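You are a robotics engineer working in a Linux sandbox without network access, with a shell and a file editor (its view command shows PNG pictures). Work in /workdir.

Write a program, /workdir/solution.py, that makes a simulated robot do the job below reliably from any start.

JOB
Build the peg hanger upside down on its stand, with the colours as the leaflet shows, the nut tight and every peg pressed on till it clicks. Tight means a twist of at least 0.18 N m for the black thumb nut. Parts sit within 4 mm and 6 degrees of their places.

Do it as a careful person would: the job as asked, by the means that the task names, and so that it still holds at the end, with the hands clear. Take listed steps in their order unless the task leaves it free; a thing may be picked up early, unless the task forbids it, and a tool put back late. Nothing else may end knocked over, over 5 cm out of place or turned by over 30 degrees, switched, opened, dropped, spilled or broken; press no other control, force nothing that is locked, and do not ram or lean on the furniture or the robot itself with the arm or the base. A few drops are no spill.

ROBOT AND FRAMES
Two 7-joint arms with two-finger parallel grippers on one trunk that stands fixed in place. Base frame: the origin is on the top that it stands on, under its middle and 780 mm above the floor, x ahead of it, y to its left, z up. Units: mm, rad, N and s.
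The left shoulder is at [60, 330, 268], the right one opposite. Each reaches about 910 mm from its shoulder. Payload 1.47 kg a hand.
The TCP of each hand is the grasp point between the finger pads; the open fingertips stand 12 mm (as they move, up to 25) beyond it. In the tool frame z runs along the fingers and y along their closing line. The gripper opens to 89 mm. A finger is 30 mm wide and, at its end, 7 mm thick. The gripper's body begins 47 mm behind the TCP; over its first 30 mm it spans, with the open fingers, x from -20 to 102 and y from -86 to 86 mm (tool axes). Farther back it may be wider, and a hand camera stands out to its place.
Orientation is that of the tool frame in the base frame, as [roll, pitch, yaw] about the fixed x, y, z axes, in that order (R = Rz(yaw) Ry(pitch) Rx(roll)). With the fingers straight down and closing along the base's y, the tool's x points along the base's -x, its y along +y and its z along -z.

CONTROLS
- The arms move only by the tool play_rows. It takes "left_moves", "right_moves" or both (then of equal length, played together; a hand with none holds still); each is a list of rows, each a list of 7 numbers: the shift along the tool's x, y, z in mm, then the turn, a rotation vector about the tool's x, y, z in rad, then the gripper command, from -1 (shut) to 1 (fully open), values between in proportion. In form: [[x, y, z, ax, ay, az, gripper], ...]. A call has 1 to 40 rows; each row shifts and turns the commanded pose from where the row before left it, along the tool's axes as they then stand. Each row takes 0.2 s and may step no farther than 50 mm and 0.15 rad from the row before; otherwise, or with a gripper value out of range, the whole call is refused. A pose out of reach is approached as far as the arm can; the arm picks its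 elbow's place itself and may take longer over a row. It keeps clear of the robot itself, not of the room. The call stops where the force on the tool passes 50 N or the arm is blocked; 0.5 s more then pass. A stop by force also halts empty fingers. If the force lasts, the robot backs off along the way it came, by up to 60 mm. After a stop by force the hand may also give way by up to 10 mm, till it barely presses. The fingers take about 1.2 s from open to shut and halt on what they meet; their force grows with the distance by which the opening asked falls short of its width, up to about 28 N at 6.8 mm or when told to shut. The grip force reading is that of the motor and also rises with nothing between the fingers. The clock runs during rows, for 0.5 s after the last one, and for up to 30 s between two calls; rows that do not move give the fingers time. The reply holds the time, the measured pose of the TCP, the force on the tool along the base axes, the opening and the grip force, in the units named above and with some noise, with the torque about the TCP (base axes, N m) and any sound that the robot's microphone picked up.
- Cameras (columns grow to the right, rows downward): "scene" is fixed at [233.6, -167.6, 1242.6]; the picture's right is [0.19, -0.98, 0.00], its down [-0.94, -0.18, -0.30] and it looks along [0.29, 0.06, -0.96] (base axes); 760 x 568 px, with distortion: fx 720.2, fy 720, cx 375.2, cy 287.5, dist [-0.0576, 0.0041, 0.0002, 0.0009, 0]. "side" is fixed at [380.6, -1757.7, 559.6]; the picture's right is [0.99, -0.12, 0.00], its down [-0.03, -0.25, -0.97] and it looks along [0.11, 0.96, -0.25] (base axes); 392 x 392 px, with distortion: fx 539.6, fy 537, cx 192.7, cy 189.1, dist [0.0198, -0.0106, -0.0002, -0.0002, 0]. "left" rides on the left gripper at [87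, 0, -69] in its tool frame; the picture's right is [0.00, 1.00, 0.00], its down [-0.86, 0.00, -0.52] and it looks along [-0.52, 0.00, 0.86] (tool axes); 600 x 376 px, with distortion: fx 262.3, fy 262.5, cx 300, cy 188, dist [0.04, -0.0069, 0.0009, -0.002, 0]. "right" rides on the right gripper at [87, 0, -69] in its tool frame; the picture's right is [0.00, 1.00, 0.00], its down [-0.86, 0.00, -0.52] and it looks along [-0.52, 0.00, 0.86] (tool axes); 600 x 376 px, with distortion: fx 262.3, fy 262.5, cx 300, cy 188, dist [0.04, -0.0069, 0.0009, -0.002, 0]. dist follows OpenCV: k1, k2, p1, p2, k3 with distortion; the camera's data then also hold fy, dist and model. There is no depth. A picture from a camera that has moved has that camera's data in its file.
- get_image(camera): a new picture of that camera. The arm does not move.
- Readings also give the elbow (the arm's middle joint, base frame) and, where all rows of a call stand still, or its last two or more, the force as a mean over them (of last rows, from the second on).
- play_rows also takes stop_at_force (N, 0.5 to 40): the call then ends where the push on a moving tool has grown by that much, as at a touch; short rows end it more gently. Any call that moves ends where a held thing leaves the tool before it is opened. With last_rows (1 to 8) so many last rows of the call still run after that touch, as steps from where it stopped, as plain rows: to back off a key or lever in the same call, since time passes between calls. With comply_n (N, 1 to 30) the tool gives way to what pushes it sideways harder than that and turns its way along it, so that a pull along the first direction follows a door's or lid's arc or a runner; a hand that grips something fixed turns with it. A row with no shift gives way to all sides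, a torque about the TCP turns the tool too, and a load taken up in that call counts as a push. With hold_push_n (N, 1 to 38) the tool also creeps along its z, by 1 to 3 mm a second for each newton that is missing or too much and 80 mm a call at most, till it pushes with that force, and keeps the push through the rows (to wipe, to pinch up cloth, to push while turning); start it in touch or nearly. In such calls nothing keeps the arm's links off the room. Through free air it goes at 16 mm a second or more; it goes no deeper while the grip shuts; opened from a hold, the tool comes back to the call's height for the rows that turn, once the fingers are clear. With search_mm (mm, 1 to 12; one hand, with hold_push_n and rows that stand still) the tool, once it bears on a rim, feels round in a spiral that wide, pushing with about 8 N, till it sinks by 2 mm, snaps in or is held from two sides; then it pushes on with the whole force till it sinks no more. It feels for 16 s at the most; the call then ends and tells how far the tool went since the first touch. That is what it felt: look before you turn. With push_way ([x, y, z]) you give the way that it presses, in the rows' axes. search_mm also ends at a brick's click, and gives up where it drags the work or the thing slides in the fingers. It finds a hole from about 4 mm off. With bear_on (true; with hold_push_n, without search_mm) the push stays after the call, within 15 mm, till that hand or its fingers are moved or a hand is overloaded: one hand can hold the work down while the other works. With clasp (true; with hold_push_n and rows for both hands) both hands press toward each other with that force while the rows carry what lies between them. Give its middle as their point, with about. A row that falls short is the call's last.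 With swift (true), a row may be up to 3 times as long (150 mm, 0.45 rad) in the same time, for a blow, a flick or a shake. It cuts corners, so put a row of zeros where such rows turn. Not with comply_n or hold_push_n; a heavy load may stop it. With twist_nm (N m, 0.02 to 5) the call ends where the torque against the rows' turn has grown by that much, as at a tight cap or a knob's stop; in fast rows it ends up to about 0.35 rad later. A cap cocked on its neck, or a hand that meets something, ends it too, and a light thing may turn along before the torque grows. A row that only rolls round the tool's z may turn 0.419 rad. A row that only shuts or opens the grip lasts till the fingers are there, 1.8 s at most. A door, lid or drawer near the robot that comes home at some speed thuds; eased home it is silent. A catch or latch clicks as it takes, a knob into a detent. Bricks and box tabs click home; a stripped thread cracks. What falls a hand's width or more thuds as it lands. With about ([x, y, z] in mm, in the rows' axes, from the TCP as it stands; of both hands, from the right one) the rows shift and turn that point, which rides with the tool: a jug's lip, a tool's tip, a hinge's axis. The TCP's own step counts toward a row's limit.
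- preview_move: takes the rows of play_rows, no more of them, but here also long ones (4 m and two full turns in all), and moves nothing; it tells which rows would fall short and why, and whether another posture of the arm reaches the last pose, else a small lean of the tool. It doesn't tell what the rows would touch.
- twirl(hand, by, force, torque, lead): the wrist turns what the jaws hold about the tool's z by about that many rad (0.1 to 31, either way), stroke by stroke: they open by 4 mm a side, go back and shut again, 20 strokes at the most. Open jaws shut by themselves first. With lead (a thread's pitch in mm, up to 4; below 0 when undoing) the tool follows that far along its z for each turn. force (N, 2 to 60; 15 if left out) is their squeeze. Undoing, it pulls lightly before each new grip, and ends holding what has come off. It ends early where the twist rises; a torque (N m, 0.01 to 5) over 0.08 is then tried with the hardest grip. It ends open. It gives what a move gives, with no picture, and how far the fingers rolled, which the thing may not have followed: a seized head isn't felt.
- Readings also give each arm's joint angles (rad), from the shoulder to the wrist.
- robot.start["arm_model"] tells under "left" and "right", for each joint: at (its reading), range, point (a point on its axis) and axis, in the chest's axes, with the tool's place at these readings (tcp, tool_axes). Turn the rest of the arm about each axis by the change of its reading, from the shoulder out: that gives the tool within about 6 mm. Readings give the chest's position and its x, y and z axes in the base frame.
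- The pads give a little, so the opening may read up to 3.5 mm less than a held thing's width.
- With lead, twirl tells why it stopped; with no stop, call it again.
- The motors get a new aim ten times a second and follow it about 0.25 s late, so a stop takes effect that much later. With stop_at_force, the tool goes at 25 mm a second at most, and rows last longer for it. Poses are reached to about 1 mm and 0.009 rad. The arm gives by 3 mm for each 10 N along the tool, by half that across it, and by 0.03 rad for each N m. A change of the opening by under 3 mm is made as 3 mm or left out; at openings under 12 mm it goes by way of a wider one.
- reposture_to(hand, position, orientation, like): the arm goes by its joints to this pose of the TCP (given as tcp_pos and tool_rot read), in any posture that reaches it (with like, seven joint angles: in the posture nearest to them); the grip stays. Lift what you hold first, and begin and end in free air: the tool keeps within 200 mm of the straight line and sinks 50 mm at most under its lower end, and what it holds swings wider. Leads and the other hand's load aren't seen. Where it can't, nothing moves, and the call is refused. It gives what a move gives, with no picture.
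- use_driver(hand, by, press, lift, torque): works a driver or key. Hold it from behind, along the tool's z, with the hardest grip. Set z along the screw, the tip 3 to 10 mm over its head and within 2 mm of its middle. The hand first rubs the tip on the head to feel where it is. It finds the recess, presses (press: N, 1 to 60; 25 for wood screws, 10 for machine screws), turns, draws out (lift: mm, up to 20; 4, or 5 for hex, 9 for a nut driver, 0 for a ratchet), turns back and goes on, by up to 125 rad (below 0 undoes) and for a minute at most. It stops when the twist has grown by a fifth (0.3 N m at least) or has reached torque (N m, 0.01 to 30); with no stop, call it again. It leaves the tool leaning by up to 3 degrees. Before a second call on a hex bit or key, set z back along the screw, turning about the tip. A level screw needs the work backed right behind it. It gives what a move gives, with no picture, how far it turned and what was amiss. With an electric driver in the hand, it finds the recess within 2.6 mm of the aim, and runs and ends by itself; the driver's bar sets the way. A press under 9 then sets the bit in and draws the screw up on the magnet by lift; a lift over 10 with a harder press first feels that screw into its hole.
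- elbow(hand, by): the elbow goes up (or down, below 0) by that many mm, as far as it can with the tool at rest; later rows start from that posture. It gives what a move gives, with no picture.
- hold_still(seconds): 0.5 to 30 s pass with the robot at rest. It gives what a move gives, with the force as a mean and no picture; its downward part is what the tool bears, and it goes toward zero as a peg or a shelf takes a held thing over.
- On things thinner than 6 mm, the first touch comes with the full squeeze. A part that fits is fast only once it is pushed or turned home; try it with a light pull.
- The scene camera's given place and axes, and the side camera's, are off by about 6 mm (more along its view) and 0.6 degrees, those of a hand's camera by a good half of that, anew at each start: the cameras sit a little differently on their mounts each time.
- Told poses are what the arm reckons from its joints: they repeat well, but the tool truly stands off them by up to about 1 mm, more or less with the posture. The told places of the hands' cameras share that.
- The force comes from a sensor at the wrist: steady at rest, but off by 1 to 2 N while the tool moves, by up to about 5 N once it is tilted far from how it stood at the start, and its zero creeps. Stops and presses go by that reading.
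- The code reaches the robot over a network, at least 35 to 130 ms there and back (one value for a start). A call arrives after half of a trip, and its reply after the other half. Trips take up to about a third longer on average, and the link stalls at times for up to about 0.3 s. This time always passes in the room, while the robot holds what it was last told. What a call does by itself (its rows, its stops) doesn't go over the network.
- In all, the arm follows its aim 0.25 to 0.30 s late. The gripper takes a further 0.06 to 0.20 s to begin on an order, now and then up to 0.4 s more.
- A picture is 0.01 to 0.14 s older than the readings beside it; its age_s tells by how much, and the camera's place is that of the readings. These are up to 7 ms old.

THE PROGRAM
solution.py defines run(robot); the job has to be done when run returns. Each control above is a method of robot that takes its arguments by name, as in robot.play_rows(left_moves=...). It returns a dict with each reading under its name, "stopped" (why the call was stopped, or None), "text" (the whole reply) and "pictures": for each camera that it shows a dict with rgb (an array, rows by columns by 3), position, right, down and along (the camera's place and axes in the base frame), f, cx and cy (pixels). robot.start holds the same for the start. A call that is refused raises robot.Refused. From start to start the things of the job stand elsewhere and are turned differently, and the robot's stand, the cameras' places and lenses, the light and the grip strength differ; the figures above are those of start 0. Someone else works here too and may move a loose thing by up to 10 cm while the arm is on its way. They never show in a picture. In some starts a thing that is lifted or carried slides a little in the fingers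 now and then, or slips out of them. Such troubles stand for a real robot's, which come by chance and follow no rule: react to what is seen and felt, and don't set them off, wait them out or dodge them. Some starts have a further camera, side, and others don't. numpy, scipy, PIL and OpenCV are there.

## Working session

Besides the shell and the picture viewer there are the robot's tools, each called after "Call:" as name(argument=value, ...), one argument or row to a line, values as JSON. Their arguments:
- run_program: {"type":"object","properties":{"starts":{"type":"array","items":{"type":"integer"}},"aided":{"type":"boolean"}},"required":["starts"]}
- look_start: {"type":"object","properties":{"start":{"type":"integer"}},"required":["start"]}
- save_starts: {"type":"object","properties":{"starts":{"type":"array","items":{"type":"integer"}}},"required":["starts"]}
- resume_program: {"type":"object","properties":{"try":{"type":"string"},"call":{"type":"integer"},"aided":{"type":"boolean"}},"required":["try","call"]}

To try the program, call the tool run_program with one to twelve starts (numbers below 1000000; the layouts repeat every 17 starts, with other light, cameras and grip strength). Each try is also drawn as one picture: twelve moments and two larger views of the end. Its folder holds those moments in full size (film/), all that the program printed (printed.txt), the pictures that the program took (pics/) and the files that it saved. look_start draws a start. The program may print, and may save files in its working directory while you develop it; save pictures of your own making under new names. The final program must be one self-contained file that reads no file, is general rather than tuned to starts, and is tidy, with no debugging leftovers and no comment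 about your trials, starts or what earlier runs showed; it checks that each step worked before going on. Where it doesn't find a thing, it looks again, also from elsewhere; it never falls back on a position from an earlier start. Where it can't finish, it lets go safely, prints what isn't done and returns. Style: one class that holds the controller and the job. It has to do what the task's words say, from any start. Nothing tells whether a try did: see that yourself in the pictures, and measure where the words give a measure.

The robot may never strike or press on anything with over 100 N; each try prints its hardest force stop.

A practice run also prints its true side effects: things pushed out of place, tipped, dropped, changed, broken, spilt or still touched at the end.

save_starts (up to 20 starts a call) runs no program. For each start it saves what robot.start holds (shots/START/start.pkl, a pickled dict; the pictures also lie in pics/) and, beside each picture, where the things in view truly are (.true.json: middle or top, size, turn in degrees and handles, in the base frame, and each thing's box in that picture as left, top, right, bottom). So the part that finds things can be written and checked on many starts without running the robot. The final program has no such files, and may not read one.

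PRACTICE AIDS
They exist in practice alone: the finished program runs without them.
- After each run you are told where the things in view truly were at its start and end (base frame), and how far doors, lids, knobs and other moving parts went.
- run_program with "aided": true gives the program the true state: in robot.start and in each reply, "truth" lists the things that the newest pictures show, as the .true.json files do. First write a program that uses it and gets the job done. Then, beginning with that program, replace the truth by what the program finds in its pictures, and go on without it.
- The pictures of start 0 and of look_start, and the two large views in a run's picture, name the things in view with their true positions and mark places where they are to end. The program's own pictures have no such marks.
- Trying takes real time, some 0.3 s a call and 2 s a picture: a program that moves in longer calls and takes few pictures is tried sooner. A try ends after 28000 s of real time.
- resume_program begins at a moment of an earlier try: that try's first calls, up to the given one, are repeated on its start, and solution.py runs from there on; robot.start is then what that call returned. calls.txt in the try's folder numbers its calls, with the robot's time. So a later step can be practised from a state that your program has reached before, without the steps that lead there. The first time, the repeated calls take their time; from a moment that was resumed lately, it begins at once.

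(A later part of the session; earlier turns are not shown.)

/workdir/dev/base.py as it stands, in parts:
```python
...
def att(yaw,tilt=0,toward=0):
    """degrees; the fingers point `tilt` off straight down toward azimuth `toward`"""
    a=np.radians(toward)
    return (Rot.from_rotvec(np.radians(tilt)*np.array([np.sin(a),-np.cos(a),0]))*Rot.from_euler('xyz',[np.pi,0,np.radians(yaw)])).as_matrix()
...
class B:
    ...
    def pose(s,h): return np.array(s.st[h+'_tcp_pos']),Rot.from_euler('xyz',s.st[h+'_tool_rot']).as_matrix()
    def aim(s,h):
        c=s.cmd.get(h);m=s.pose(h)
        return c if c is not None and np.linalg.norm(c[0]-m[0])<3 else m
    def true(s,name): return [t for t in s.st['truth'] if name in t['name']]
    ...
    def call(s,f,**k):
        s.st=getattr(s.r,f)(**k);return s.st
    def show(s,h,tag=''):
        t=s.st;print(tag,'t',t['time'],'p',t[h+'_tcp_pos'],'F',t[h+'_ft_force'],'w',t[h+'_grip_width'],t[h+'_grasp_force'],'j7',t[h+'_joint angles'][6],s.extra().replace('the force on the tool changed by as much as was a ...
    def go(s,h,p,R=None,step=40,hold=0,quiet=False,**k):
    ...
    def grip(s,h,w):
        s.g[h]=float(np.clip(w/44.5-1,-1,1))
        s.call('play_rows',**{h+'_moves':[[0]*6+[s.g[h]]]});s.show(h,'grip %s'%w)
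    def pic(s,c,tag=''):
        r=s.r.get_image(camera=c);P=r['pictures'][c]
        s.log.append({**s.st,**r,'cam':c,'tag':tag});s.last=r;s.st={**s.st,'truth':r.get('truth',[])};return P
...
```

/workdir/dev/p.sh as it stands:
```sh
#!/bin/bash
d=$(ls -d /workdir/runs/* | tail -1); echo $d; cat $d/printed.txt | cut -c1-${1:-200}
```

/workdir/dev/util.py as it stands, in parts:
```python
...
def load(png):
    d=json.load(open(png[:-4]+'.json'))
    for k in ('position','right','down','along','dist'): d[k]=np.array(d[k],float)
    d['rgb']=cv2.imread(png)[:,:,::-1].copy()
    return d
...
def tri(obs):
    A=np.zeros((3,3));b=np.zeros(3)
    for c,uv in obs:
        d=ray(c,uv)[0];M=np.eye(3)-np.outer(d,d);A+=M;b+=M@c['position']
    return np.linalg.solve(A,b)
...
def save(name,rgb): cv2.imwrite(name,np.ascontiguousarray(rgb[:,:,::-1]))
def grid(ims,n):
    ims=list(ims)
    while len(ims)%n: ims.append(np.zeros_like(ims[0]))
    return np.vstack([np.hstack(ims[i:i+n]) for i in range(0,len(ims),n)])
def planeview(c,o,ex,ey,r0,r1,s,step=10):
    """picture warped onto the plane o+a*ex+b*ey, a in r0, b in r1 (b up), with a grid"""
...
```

```bash
cd /workdir; dev/p.sh 190 | head -40; python3 - <<'E'
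import sys; sys.path.insert(0,'dev')
from util import *
L=pickle.load(open('runs/008_start9/log.pkl','rb'))
print([(i,l['tag']) for i,l in enumerate(L)])
save('pics/c1.png',grid([L[i]['pictures']['right']['rgb'] for i in (0,1,3,5,21,23,26,27)],2))
E
```

```text
/workdir/runs/008_start9
grip 28 t 8.9 p [410.3, -306.8, 168.4] F [0.0, -0.1, 0.0] w 28.0 0.1 j7 1.752 
go [410.0, -307.0, 35.5] t 12.9 p [409.6, -307.3, 33.9] F [0.1, -0.2, 0.2] w 28.0 0.0 j7 1.656 
grip 0 t 14.2 p [409.7, -307.3, 34.0] F [0.4, -0.1, 0.4] w 14.0 28.5 j7 1.656 
go [410.0, -307.0, 150.0] t 15.4 p [409.8, -307.0, 148.5] F [0.0, 0.0, -0.2] w 14.0 28.0 j7 1.756 
([410.0, -307.0, 134.0], 88.0, 0)
go [490.4, 42.4, 128.0] t 20.3 p [490.3, 42.7, 126.9] F [0.0, 0.0, -0.3] w 14.0 28.2 j7 2.302 
([491.0, 43.0, 112.0], 90.0, 1)
go [490.4, 42.4, 108.0] t 23.4 p [491.1, 43.4, 113.7] F [0.1, -0.2, 0.8] w 14.0 27.4 j7 2.297 stopped in row 13 (right hand): touch
grip 28 t 24.6 p [490.8, 42.3, 113.8] F [0.0, 0.0, 0.1] w 28.0 0.0 j7 2.302 
placed ([492.0, 43.0, 99.0], 90.0, 0)
grip 28 t 32.3 p [402.6, -130.4, 170.1] F [0.0, 0.1, 0.0] w 28.0 0.1 j7 -1.536 
go [403.0, -131.0, 35.5] t 36.2 p [402.7, -131.1, 35.4] F [-0.1, 0.0, 0.0] w 28.0 0.0 j7 -1.485 
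grip 0 t 37.4 p [402.7, -131.1, 35.5] F [0.1, -0.1, 0.2] w 14.0 27.7 j7 -1.491 
go [403.0, -131.0, 150.0] t 38.6 p [401.6, -131.5, 149.4] F [0.1, 0.1, -0.3] w 14.0 27.8 j7 -1.543 
([403.0, -131.0, 133.0], -63.0, 0)
go [570.4, -37.6, 128.0] t 41.7 p [569.8, -38.1, 128.1] F [0.0, -0.2, 0.0] w 14.0 27.6 j7 -2.541 
([570.0, -39.0, 112.0], 0.0, 0)
go [570.4, -37.6, 108.0] t 44.2 p [570.6, -37.7, 119.9] F [0.0, -0.3, 0.7] w 14.0 27.9 j7 -2.539 stopped in row 9 (right hand): touch
grip 28 t 45.4 p [570.6, -37.7, 119.8] F [0.2, -0.3, 0.1] w 28.0 0.0 j7 -2.539 
placed ([570.0, -37.0, 99.0], 0.0, 0)
grip 28 t 50.3 p [247.0, -303.7, 169.3] F [0.2, -0.1, 0.1] w 28.0 0.0 j7 -1.963 
go [247.0, -303.0, 35.5] t 52.4 p [246.6, -303.7, 86.1] F [0.3, 0.1, 0.3] w 28.0 0.1 j7 -2.196 right hand out of reach, approached as far as the arm can: row 1 (row 1: the arm would meet the
grip 0 t 53.7 p [246.7, -303.7, 86.1] F [0.2, 0.0, 0.2] w 0.0 22.4 j7 -2.196 
go [247.0, -303.0, 150.0] t 54.7 p [246.5, -302.9, 149.8] F [-0.1, -0.2, -0.2] w 0.0 22.3 j7 -2.187 
([247.0, -303.0, 19.0], -62.0, 0)
go [410.4, -37.6, 128.0] t 59.3 p [410.6, -38.2, 126.7] F [0.1, 0.0, 0.0] w 0.0 21.7 j7 0.08 
([492.0, 43.0, 99.0], 90.0, 0)
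go [410.4, -37.6, 108.0] t 62.7 p [411.4, -38.0, 107.6] F [0.0, 0.0, 0.0] w 0.0 22.5 j7 0.063 
grip 28 t 64.1 p [411.4, -38.0, 107.7] F [0.0, -0.2, -0.1] w 28.0 0.1 j7 0.063 
placed ([492.0, 43.0, 99.0], 90.0, 0)
grip 28 t 67.8 p [546.1, -200.6, 170.7] F [0.0, -0.1, 0.1] w 28.0 0.0 j7 -0.602 
go [546.0, -200.0, 35.5] t 71.7 p [546.1, -201.6, 35.9] F [0.0, -0.2, 0.0] w 28.0 0.0 j7 -0.749 
grip 0 t 73.0 p [546.1, -201.5, 35.9] F [-0.1, -0.1, 0.2] w 14.0 28.5 j7 -0.749 
go [546.0, -200.0, 150.0] t 74.2 p [546.2, -201.3, 150.4] F [0.1, 0.0, -0.3] w 14.0 28.0 j7 -0.625 
([547.0, -201.0, 133.0], -156.0, 0)
go [490.4, -117.6, 128.0] t 77.6 p [490.7, -117.9, 127.8] F [0.1, -0.1, 0.0] w 14.0 27.6 j7 -1.454 
([491.0, -118.0, 111.0], -90.0, 0)
go [490.4, -117.6, 108.0] t 79.7 p [491.3, -117.8, 120.8] F [-0.1, -0.1, 0.8] w 14.0 27.9 j7 -1.468 stopped in row 7 (right hand): touch
grip 28 t 80.9 p [491.3, -117.8, 120.8] F [0.1, -0.1, 0.1] w 28.0 0.1 j7 -1.468 
[(0, 'armlook'), (1, 'armgrip'), (2, 'armheld'), (3, 'armover'), (4, 'armin'), (5, 'armdone'), (6, 'armlook'), (7, 'armgrip'), (8, 'armheld'), (9, 'armover'), (10, 'armin'), (11, 'armdone'), (12, 'armlook'), (13, 'armgrip'), (14, 'armheld'), (15, 'armover'), (16, 'armin'), (17, 'armdone'), (18, 'armlook'), (19, 'armgrip'), (20, 'armheld'), (21, 'armover'), (22, 'armin'), (23, 'armdone'), (24, 'disclook'), (25, 'discgrip'), (26, 'discheld'), (27, 'discover'), (28, 'discdone'), (29, 'nutlook'), (30, 'nutgrip'), (31, 'nutheld'), (32, 'nutover'), (33, 'nuton'), (34, 'twirl'), (35, 'twirl'), (36, 'twirl'), (37, 'twirl')]
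```

View /workdir/pics/c1.png

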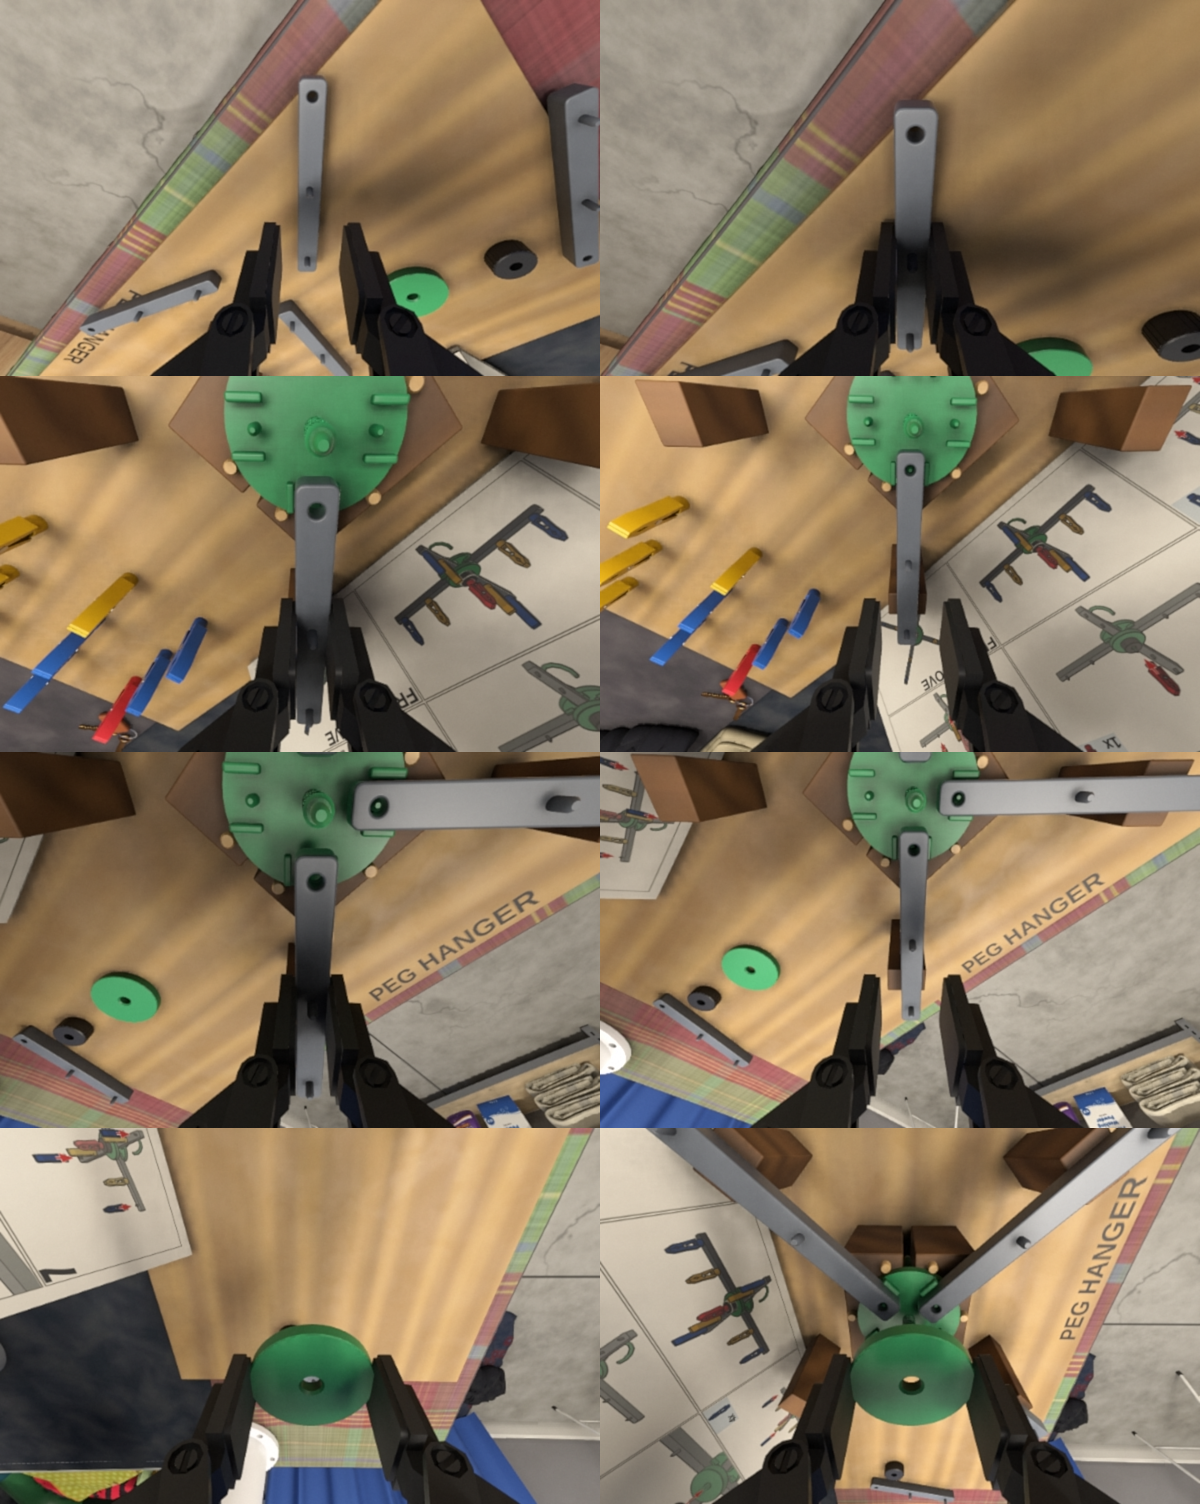

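```bash
cd /workdir; grep -m1 "out of reach" runs/008_start9/printed.txt; tail -3 runs/008_start9/calls.txt; cat dev/base.py - > solution.py <<'E'
def tr(b,name,near):
    T=b.true(name)
    if not T: return None
    t=min(T,key=lambda t:np.linalg.norm(np.array(t['centre'])-near));return t['centre'],t['yaw'],t['tilt']
def run(robot):
    b=B(robot);h='right';H=np.array([490.4,-37.8,0])
    try:
        p,R=b.pose(h);b.go(h,p+[0,0,80],R,hold=1);b.pic(h,'nutdone')
        for src,tilt,dst,yaw in (((640,82),6,(565.3,-35.2),3),((676,216),32,(490.4,-37.8),45)):
            R=att(45,tilt,45);c=np.array([*src,0.])
            b.go(h,[600,20,200],R,quiet=True);b.grip(h,30)
            b.go(h,c+[0,0,68]-R[:,2]*70,R,hold=1);b.pic(h,'peglook')
            b.go(h,c+[0,0,68]-R[:,2]*0,R,step=10,stop_at_force=5);b.grip(h,0);b.pic(h,'peggrip')
            z0=101 if yaw==3 else 124
            b.go(h,c+[0,0,100]-R[:,2]*0,R);b.pic(h,'pegheld');print(tr(b,'peg',c+[0,0,70]))
            b.go(h,[600,20,220],R,quiet=True)
            R=att(yaw,tilt,yaw);d=np.array([*dst,z0+59])
            b.go(h,d+[0,0,40],R,quiet=True);b.go(h,d+[0,0,14],R,hold=1);b.pic(h,'pegover');print(tr(b,'peg',d-[0,0,15]),d)
            b.go(h,d+[0,0,-5],R,step=1.5,stop_at_force=3);b.pic(h,'pegtouch');print(tr(b,'peg',d-[0,0,30]))
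            for i in range(14):
                p,_=b.aim(h) if i==0 else (p-[0,0,1],0)
                b.call('play_rows',right_moves=[[*map(float,R.T@[0,0,-1]),0,0,0,-1],[0,0,0,0,0,0,-1],[0,0,0,0,0,0,-1]]);b.show(h,'push')
                if b.st['right_ft_force'][2]>36: break
            b.pic(h,'pegpress');print(tr(b,'peg',d-[0,0,30]))
            b.call('play_rows',right_moves=[[*map(float,R.T@[0,0,b.st['right_ft_force'][2]*0.28]),0,0,0,-1]]);b.show(h,'back');b.cmd[h]=None
            b.grip(h,30);p,_=b.pose(h);b.go(h,p+[0,0,50],R,hold=1);b.pic(h,'pegdone');print(tr(b,'peg',d-[0,0,30]))
    finally:
        pickle.dump(b.log,open('log.pkl','wb'))
E
```

```text
go [247.0, -303.0, 35.5] t 52.4 p [246.6, -303.7, 86.1] F [0.3, 0.1, 0.3] w 28.0 0.1 j7 -2.196 right hand out of reach, approached as far as the arm can: row 1 (row 1: the arm would meet the robot's body; short by 6.0 mm and 0.0 rad)
102 277.9 s get_image
103 290.3 s twirl
104 290.3 s get_image
```

Call:
resume_program(
  try="008_start9",
  call=103,
  aided=true,
)

```text
start 9: the program ran to its end; ended at 367 s after 70 calls; force stops 0; side effects: none; picture: runs/009_start9/film.png
truly, at the start (base frame, mm): grey hanger arm middle [410.0, -307.0, 19.0], turned 88.0 degrees; grey hanger arm middle [403.0, -131.0, 19.0], turned -63.0 degrees; grey hanger arm middle [247.0, -303.0, 19.0], turned -62.0 degrees; grey hanger arm middle [546.0, -200.0, 19.0], turned -156.0 degrees; green clamp disc middle [327.0, -204.0, 13.0], turned -30.0 degrees; black thumb nut middle [265.0, -245.0, 16.0], turned -135.0 degrees; yellow swivel peg middle [689.0, 32.0, 39.0], turned 45.0 degrees; yellow swivel peg middle [732.0, 74.0, 39.0], turned 44.0 degrees; yellow swivel peg middle [774.0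, 117.0, 39.0], turned 45.0 degrees; yellow swivel peg middle [640.0, 82.0, 39.0], turned 45.0 degrees; blue swivel peg middle [682.0, 124.0, 39.0], turned 45.0 degrees; blue swivel peg middle [725.0, 166.0, 39.0], turned 44.0 degrees; blue swivel peg middle [590.0, 132.0, 39.0], turned 45.0 degrees; blue swivel peg middle [633.0, 174.0, 39.0], turned 45.0 degrees; red swivel peg middle [676.0, 216.0, 39.0], turned 45.0 degrees; leaflet middle [334.0, 101.0, 138.0], turned 48.0 degrees
truly, at the end (base frame, mm): grey hanger arm middle [489.0, 43.0, 99.0], turned 92.0 degrees; grey hanger arm middle [571.0, -34.0, 99.0], turned 3.0 degrees; grey hanger arm middle [247.0, -303.0, 19.0], turned -62.0 degrees; grey hanger arm middle [494.0, -118.0, 99.0], turned -88.0 degrees; green clamp disc middle [492.0, -37.0, 105.0], turned -26.0 degrees; black thumb nut middle [491.0, -37.0, 115.0], turned -75.0 degrees; yellow swivel peg middle [689.0, 32.0, 39.0], turned 45.0 degrees; yellow swivel peg middle [732.0, 74.0, 39.0], turned 44.0 degrees; yellow swivel peg middle [774.0, 117.0, 39.0], turned 45.0 degrees; yellow swivel peg middle [566.0, -34.0, 131.0], turned 4.0 degrees; blue swivel peg middle [683.0, 124.0, 39.0], turned 45.0 degrees; blue swivel peg middle [725.0, 166.0, 39.0], turned 44.0 degrees; blue swivel peg middle [591.0, 132.0, 39.0], turned 45.0 degrees; blue swivel peg middle [633.0, 174.0, 39.0], turned 45.0 degrees; red swivel peg middle [491.0, -37.0, 154.0], turned 45.0 degrees; green hanger hub middle [491.0, -37.0, 73.0], turned 45.0 degrees
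0 27.4 j7 0.565 
grip 30 t 327.0 p [565.9, -34.5, 160.3] F [-0.1, -0.1, -0.3] w 30.0 0.0 j7 0.565 
go [565.9, -34.5, 210.3] t 328.1 p [565.0, -35.4, 202.9] F [-0.1, -0.2, -0.5] w 30.0 0.0 j7 0.567 
([566.0, -35.0, 131.0], 4.0, 0)
grip 30 t 331.3 p [600.0, 20.5, 199.9] F [0.4, -0.5, -0.6] w 30.0 0.1 j7 -0.302 
go [649.8, 189.8, 127.4] t 333.2 p [648.4, 190.3, 127.3] F [0.6, -0.1, -0.4] w 30.0 0.1 j7 0.005 
go [676.0, 216.0, 68.0] t 336.6 p [674.9, 216.6, 68.2] F [0.4, -0.2, -0.5] w 30.0 0.1 j7 -0.012 
grip 0 t 337.9 p [674.9, 216.6, 68.3] F [0.5, -0.1, -0.5] w 12.0 28.1 j7 -0.012 
go [676.0, 216.0, 100.0] t 339.5 p [674.9, 216.9, 98.7] F [0.7, -0.2, -0.5] w 12.0 27.8 j7 -0.012 
([676.0, 216.0, 69.0], 45.0, 0)
go [490.4, -37.8, 197.0] t 344.5 p [490.6, -36.8, 196.5] F [0.6, -0.3, -0.6] w 12.0 28.2 j7 -0.599 
([491.0, -37.0, 167.0], 45.0, 0) [490.4 -37.8 183. ]
go [490.4, -37.8, 178.0] t 347.4 p [490.1, -36.9, 184.5] F [0.4, -0.3, 0.3] w 12.0 27.9 j7 -0.614 stopped in row 12 (right hand): touch
([491.0, -37.0, 155.0], 45.0, 0)
push t 348.6 p [490.3, -36.9, 184.5] F [0.7, 0.0, 2.0] w 12.0 28.3 j7 -0.616 
push t 349.8 p [490.4, -36.8, 184.4] F [0.1, -0.4, 3.6] w 12.0 27.3 j7 -0.616 
push t 350.9 p [490.4, -36.8, 184.4] F [-0.6, -0.8, 5.2] w 12.0 27.7 j7 -0.614 
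push t 352.1 p [490.3, -36.7, 184.4] F [0.4, -0.6, 6.3] w 12.0 28.2 j7 -0.618 
push t 353.2 p [490.2, -36.6, 184.4] F [0.4, -0.5, 6.2] w 12.0 28.2 j7 -0.618 
push t 354.4 p [490.5, -36.8, 184.3] F [-1.3, -0.1, 7.9] w 12.0 28.2 j7 -0.625 
push t 355.5 p [490.4, -36.6, 184.3] F [-0.7, -1.1, 9.3] w 12.0 28.0 j7 -0.618 
push t 356.7 p [490.4, -36.7, 184.2] F [-1.2, -0.4, 10.4] w 12.0 27.5 j7 -0.627 
push t 357.8 p [490.4, -36.6, 184.2] F [-1.9, -1.6, 12.5] w 12.0 27.8 j7 -0.618 
push t 359.0 p [490.4, -36.7, 184.1] F [-2.4, -1.1, 13.8] w 12.0 27.8 j7 -0.627 
push t 360.1 p [490.6, -36.5, 183.4] F [-2.8, -2.5, 14.3] w 12.0 28.2 j7 -0.618 heard: snap
push t 361.3 p [490.9, -36.4, 183.4] F [-5.2, -3.1, 16.1] w 12.0 27.6 j7 -0.618 
push t 362.4 p [490.7, -36.5, 183.4] F [-3.9, -1.8, 17.1] w 12.0 27.8 j7 -0.628 
push t 363.6 p [490.8, -36.3, 183.4] F [-4.7, -3.5, 18.7] w 12.0 28.1 j7 -0.623 
([491.0, -37.0, 154.0], 45.0, 0)
back t 364.4 p [490.7, -36.4, 183.4] F [-1.1, -0.5, 10.5] w 12.0 28.5 j7 -0.63 
grip 30 t 365.9 p [490.2, -36.7, 183.3] F [0.6, -0.1, -0.4] w 30.0 0.1 j7 -0.632 
go [490.2, -36.7, 233.3] t 367.1 p [489.9, -37.3, 226.7] F [0.4, -0.1, -0.5] w 30.0 0.0 j7 -0.559 
([491.0, -37.0, 154.0], 45.0, 0)
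```

```bash
cd /workdir; dev/p.sh 190 | head -28; python3 - <<'E'
import sys; sys.path.insert(0,'dev')
from util import *
L=pickle.load(open('runs/009_start9/log.pkl','rb'))
print([(i,l['tag']) for i,l in enumerate(L)])
save('pics/c2.png',grid([L[i]['pictures']['right']['rgb'] for i in (0,1,4,7,8,11)],2))
E
```

```text
/workdir/runs/009_start9
go [489.2, -37.2, 215.2] t 291.4 p [489.1, -37.7, 215.5] F [0.0, -0.1, -0.4] w 39.2 0.1 j7 0.0 
grip 30 t 294.2 p [599.8, 20.2, 199.7] F [0.2, 0.0, -0.6] w 30.0 0.1 j7 -0.133 
go [634.8, 76.8, 137.6] t 295.7 p [634.6, 77.0, 138.3] F [0.1, 0.1, -0.4] w 30.0 0.2 j7 -0.087 
go [640.0, 82.0, 68.0] t 299.1 p [639.6, 82.5, 67.6] F [0.2, -0.2, -0.5] w 30.0 0.0 j7 -0.08 
grip 0 t 300.4 p [639.8, 82.3, 68.4] F [0.0, -0.1, -0.4] w 12.0 28.2 j7 -0.08 
go [640.0, 82.0, 100.0] t 301.4 p [640.1, 82.3, 100.5] F [0.2, -0.3, 0.0] w 12.0 27.2 j7 -0.086 
([641.0, 82.0, 72.0], 45.0, 1)
go [565.3, -35.2, 174.0] t 305.6 p [565.5, -35.1, 173.6] F [0.2, -0.2, -0.3] w 12.0 28.2 j7 0.555 
([566.0, -35.0, 144.0], 4.0, 1) [565.3 -35.2 160. ]
go [565.3, -35.2, 155.0] t 308.3 p [565.5, -35.5, 161.7] F [-0.2, -0.1, 0.2] w 12.0 27.5 j7 0.559 stopped in row 10 (right hand): touch
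([566.0, -36.0, 132.0], 4.0, 0)
push t 309.5 p [565.6, -35.4, 161.6] F [-0.1, 0.0, 2.0] w 12.0 28.3 j7 0.559 
push t 310.6 p [565.6, -35.3, 161.6] F [-0.5, -0.4, 3.6] w 12.0 27.9 j7 0.559 
push t 311.8 p [565.4, -35.1, 161.5] F [0.0, -0.4, 4.7] w 12.0 27.7 j7 0.56 
push t 312.9 p [565.6, -34.9, 161.5] F [-1.4, -1.1, 6.3] w 12.0 27.8 j7 0.56 
push t 314.1 p [565.5, -35.0, 161.5] F [-0.5, -0.2, 7.2] w 12.0 27.7 j7 0.559 
push t 315.2 p [565.6, -34.8, 161.4] F [-1.4, -1.4, 8.9] w 12.0 28.2 j7 0.562 
push t 316.4 p [565.7, -34.8, 161.4] F [-1.6, -0.9, 10.1] w 12.0 27.8 j7 0.559 
push t 317.5 p [565.9, -34.7, 161.3] F [-2.2, -1.1, 11.3] w 12.0 27.7 j7 0.559 
push t 318.7 p [566.1, -34.6, 161.3] F [-2.8, -1.6, 12.6] w 12.0 28.1 j7 0.559 
push t 319.8 p [566.4, -34.5, 161.2] F [-3.4, -1.8, 14.1] w 12.0 27.9 j7 0.559 
push t 321.0 p [566.4, -34.4, 161.2] F [-3.3, -1.7, 14.1] w 12.0 28.1 j7 0.559 
push t 322.1 p [566.3, -34.5, 160.3] F [-4.1, -2.3, 15.5] w 12.0 27.8 j7 0.559 heard: snap
push t 323.5 p [566.3, -34.3, 160.3] F [-5.3, -3.2, 17.8] w 12.0 28.3 j7 0.564 
push t 324.6 p [566.3, -34.2, 160.3] F [-5.9, -3.4, 19.1] w 12.0 27.7 j7 0.565 
([567.0, -34.0, 131.0], 4.0, 0)
back t 325.4 p [566.3, -34.2, 160.3] F [-2.6, -1.5, 11.6] w 12.0 27.4 j7 0.565 
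[(0, 'nutdone'), (1, 'peglook'), (2, 'peggrip'), (3, 'pegheld'), (4, 'pegover'), (5, 'pegtouch'), (6, 'pegpress'), (7, 'pegdone'), (8, 'peglook'), (9, 'peggrip'), (10, 'pegheld'), (11, 'pegover'), (12, 'pegtouch'), (13, 'pegpress'), (14, 'pegdone')]
```

View /workdir/pics/c2.png

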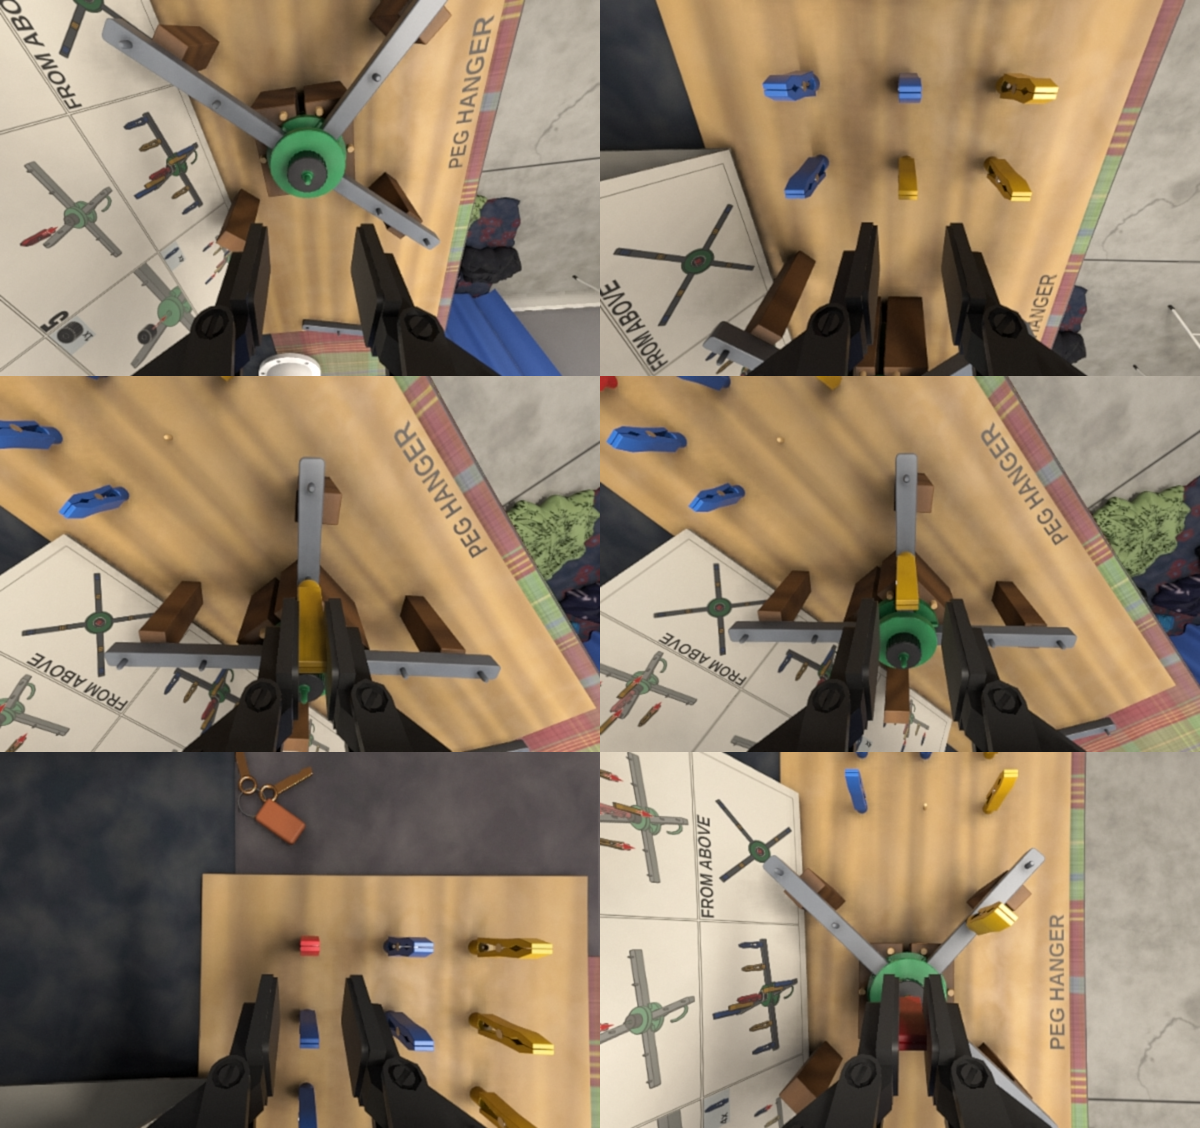

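```bash
cd /workdir; python3 - <<'E'
import sys; sys.path.insert(0,'dev')
from util import *
np.set_printoptions(precision=1,suppress=True)
C=pickle.load(open('dev/cams4.pkl','rb'))
# leaflet's lower corners
a=tri([(C[7],(36,93)),(C[8],(161,83)),(C[9],(17,128)),(C[3],(88,241))]);b=tri([(C[7],(560,80)),(C[10],(417,72)),(C[3],(530,234))])
print(a,b,np.linalg.norm(a-b))
c=load('shots/0/pics/000_scene.png');c9=load('shots/9/pics/000_scene.png');c1=load('shots/1/pics/000_scene.png');c12=load('shots/12/pics/000_scene.png')
print(tri([(c,(93,299)),(c9,(692,161)),(c1,(690,201)),(c12,(135,532))]),tri([(c,(249,553)),(c9,(460,1)),(c1,(481,13))]))
ex=(a-b)/np.linalg.norm(a-b);n=np.cross([0,0,1],ex)
ey=n*np.sin(np.radians(24))+np.array([0,0,1])*np.cos(np.radians(24))
im1=planeview(C[8],b,ex,ey,(150,410),(0,95),4,0)
ims=[planeview(load(f'shots/{i}/pics/000_scene.png'),b,ex,ey,(0,430),(-10,200),260/430,0)[:126,:260] for i in range(1,17)]
g=grid(ims,4)
save('pics/c3.png',np.vstack([im1[:,:1040],g]))
E
```

```text
[552.  180.7  15.6] [ 261.8 -122.3   15.6] 419.5258867686462
[434.7 289.  274. ] [147.6 -15.5 267.6]
```

View /workdir/pics/c3.png

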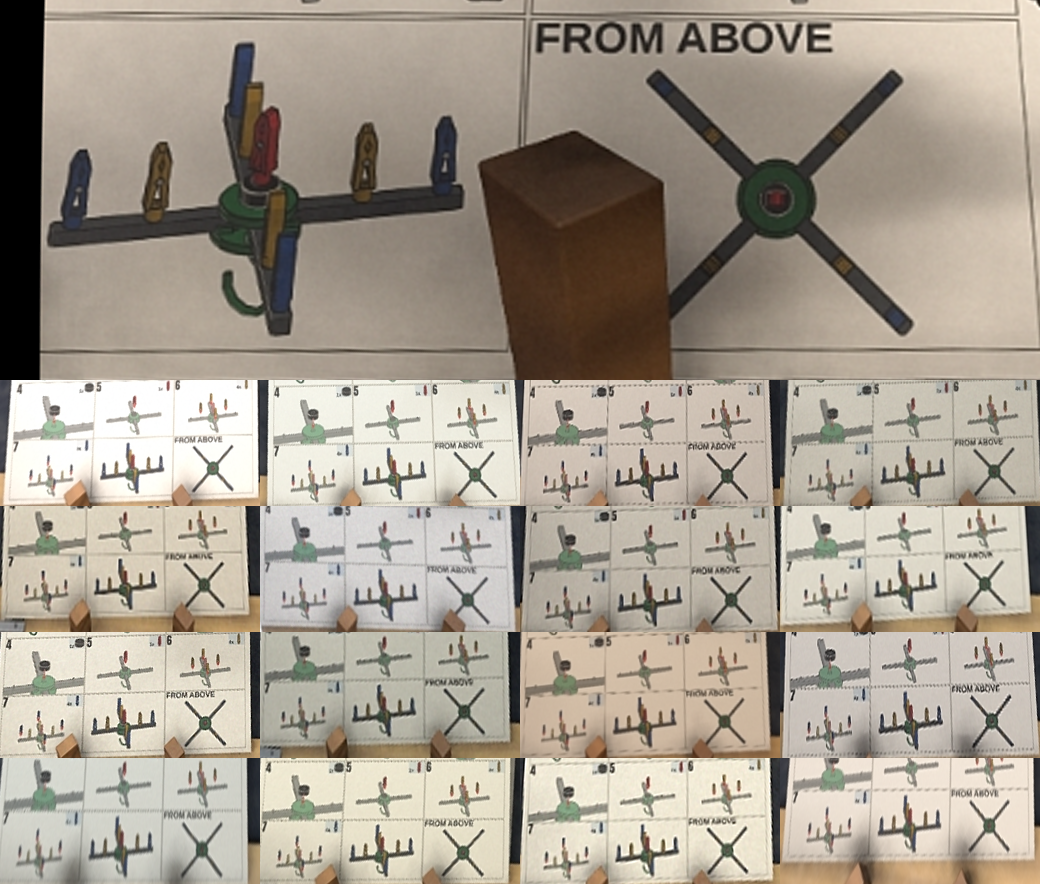

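```bash
cd /workdir; cat dev/base.py - > solution.py <<'E'
def run(robot):
    b=B(robot);h='right';H=np.array([490.4,-37.8,0]);U=np.array([1,1,0])/2**.5;V=np.array([-1,1,0])/2**.5
    def view(cam,R,tag):
        b.go(h,cam-R@[87,0,-69],R,hold=1,quiet=True);b.pic(h,tag)
        if np.linalg.norm(b.pose(h)[0]-(cam-R@[87,0,-69]))>3: b.show(h,'SHORT '+tag)
    try:
        b.pic('scene','scene')
        for u,v,z,yaw,tilt in ((-200,-40,330,45,10),(-40,-60,330,45,10),(200,-20,310,45,25),(-30,0,250,45,30),(10,-50,215,45,0),(-10,70,215,135,0),(-110,20,320,135,15),(0,-70,215,-45,0),(60,-90,320,-45,15),(-70,0,215,-135,0),(-330,-60,330,-135,0)):
            view(H+u*U+v*V+[0,0,z],att(yaw,tilt,yaw),'survey')
        b.pic('scene','scene')
        for t in b.true('arm')+b.true('disc')+b.true('nut'):
            c=np.array(t['centre']);yaw=t['yaw']+180 if 'arm' in t['name'] else 0
            az=np.degrees(np.arctan2(c[1]+330,c[0]-60))
            if abs((yaw-az+180)%360-180)>145: yaw+=180
            R=att(yaw);z=150 if np.hypot(*(c-H)[:2])<210 else 120
            p,R0=b.pose(h);b.go(h,[*p[:2],200],R0,quiet=True)
            view(np.array([*c[:2],z+69])+R[:,0]*50,R,t['name'])
        p,R0=b.pose(h);b.go(h,[*p[:2],200],R0,quiet=True)
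        view(H+230*U-20*V+[0,0,220],att(45,25,45),'pegs')
        view(H+290*U-50*V+[0,0,200],att(45,35,45),'pegs')
        b.go(h,H+[0,0,220],att(0),quiet=True)
        R=att(-45,15,135)
        view(H+0*U+20*V+[0,0,250],R,'leaflet')
    finally:
        pickle.dump(b.log,open('log.pkl','wb'))
E
```

```text
(no output)
```

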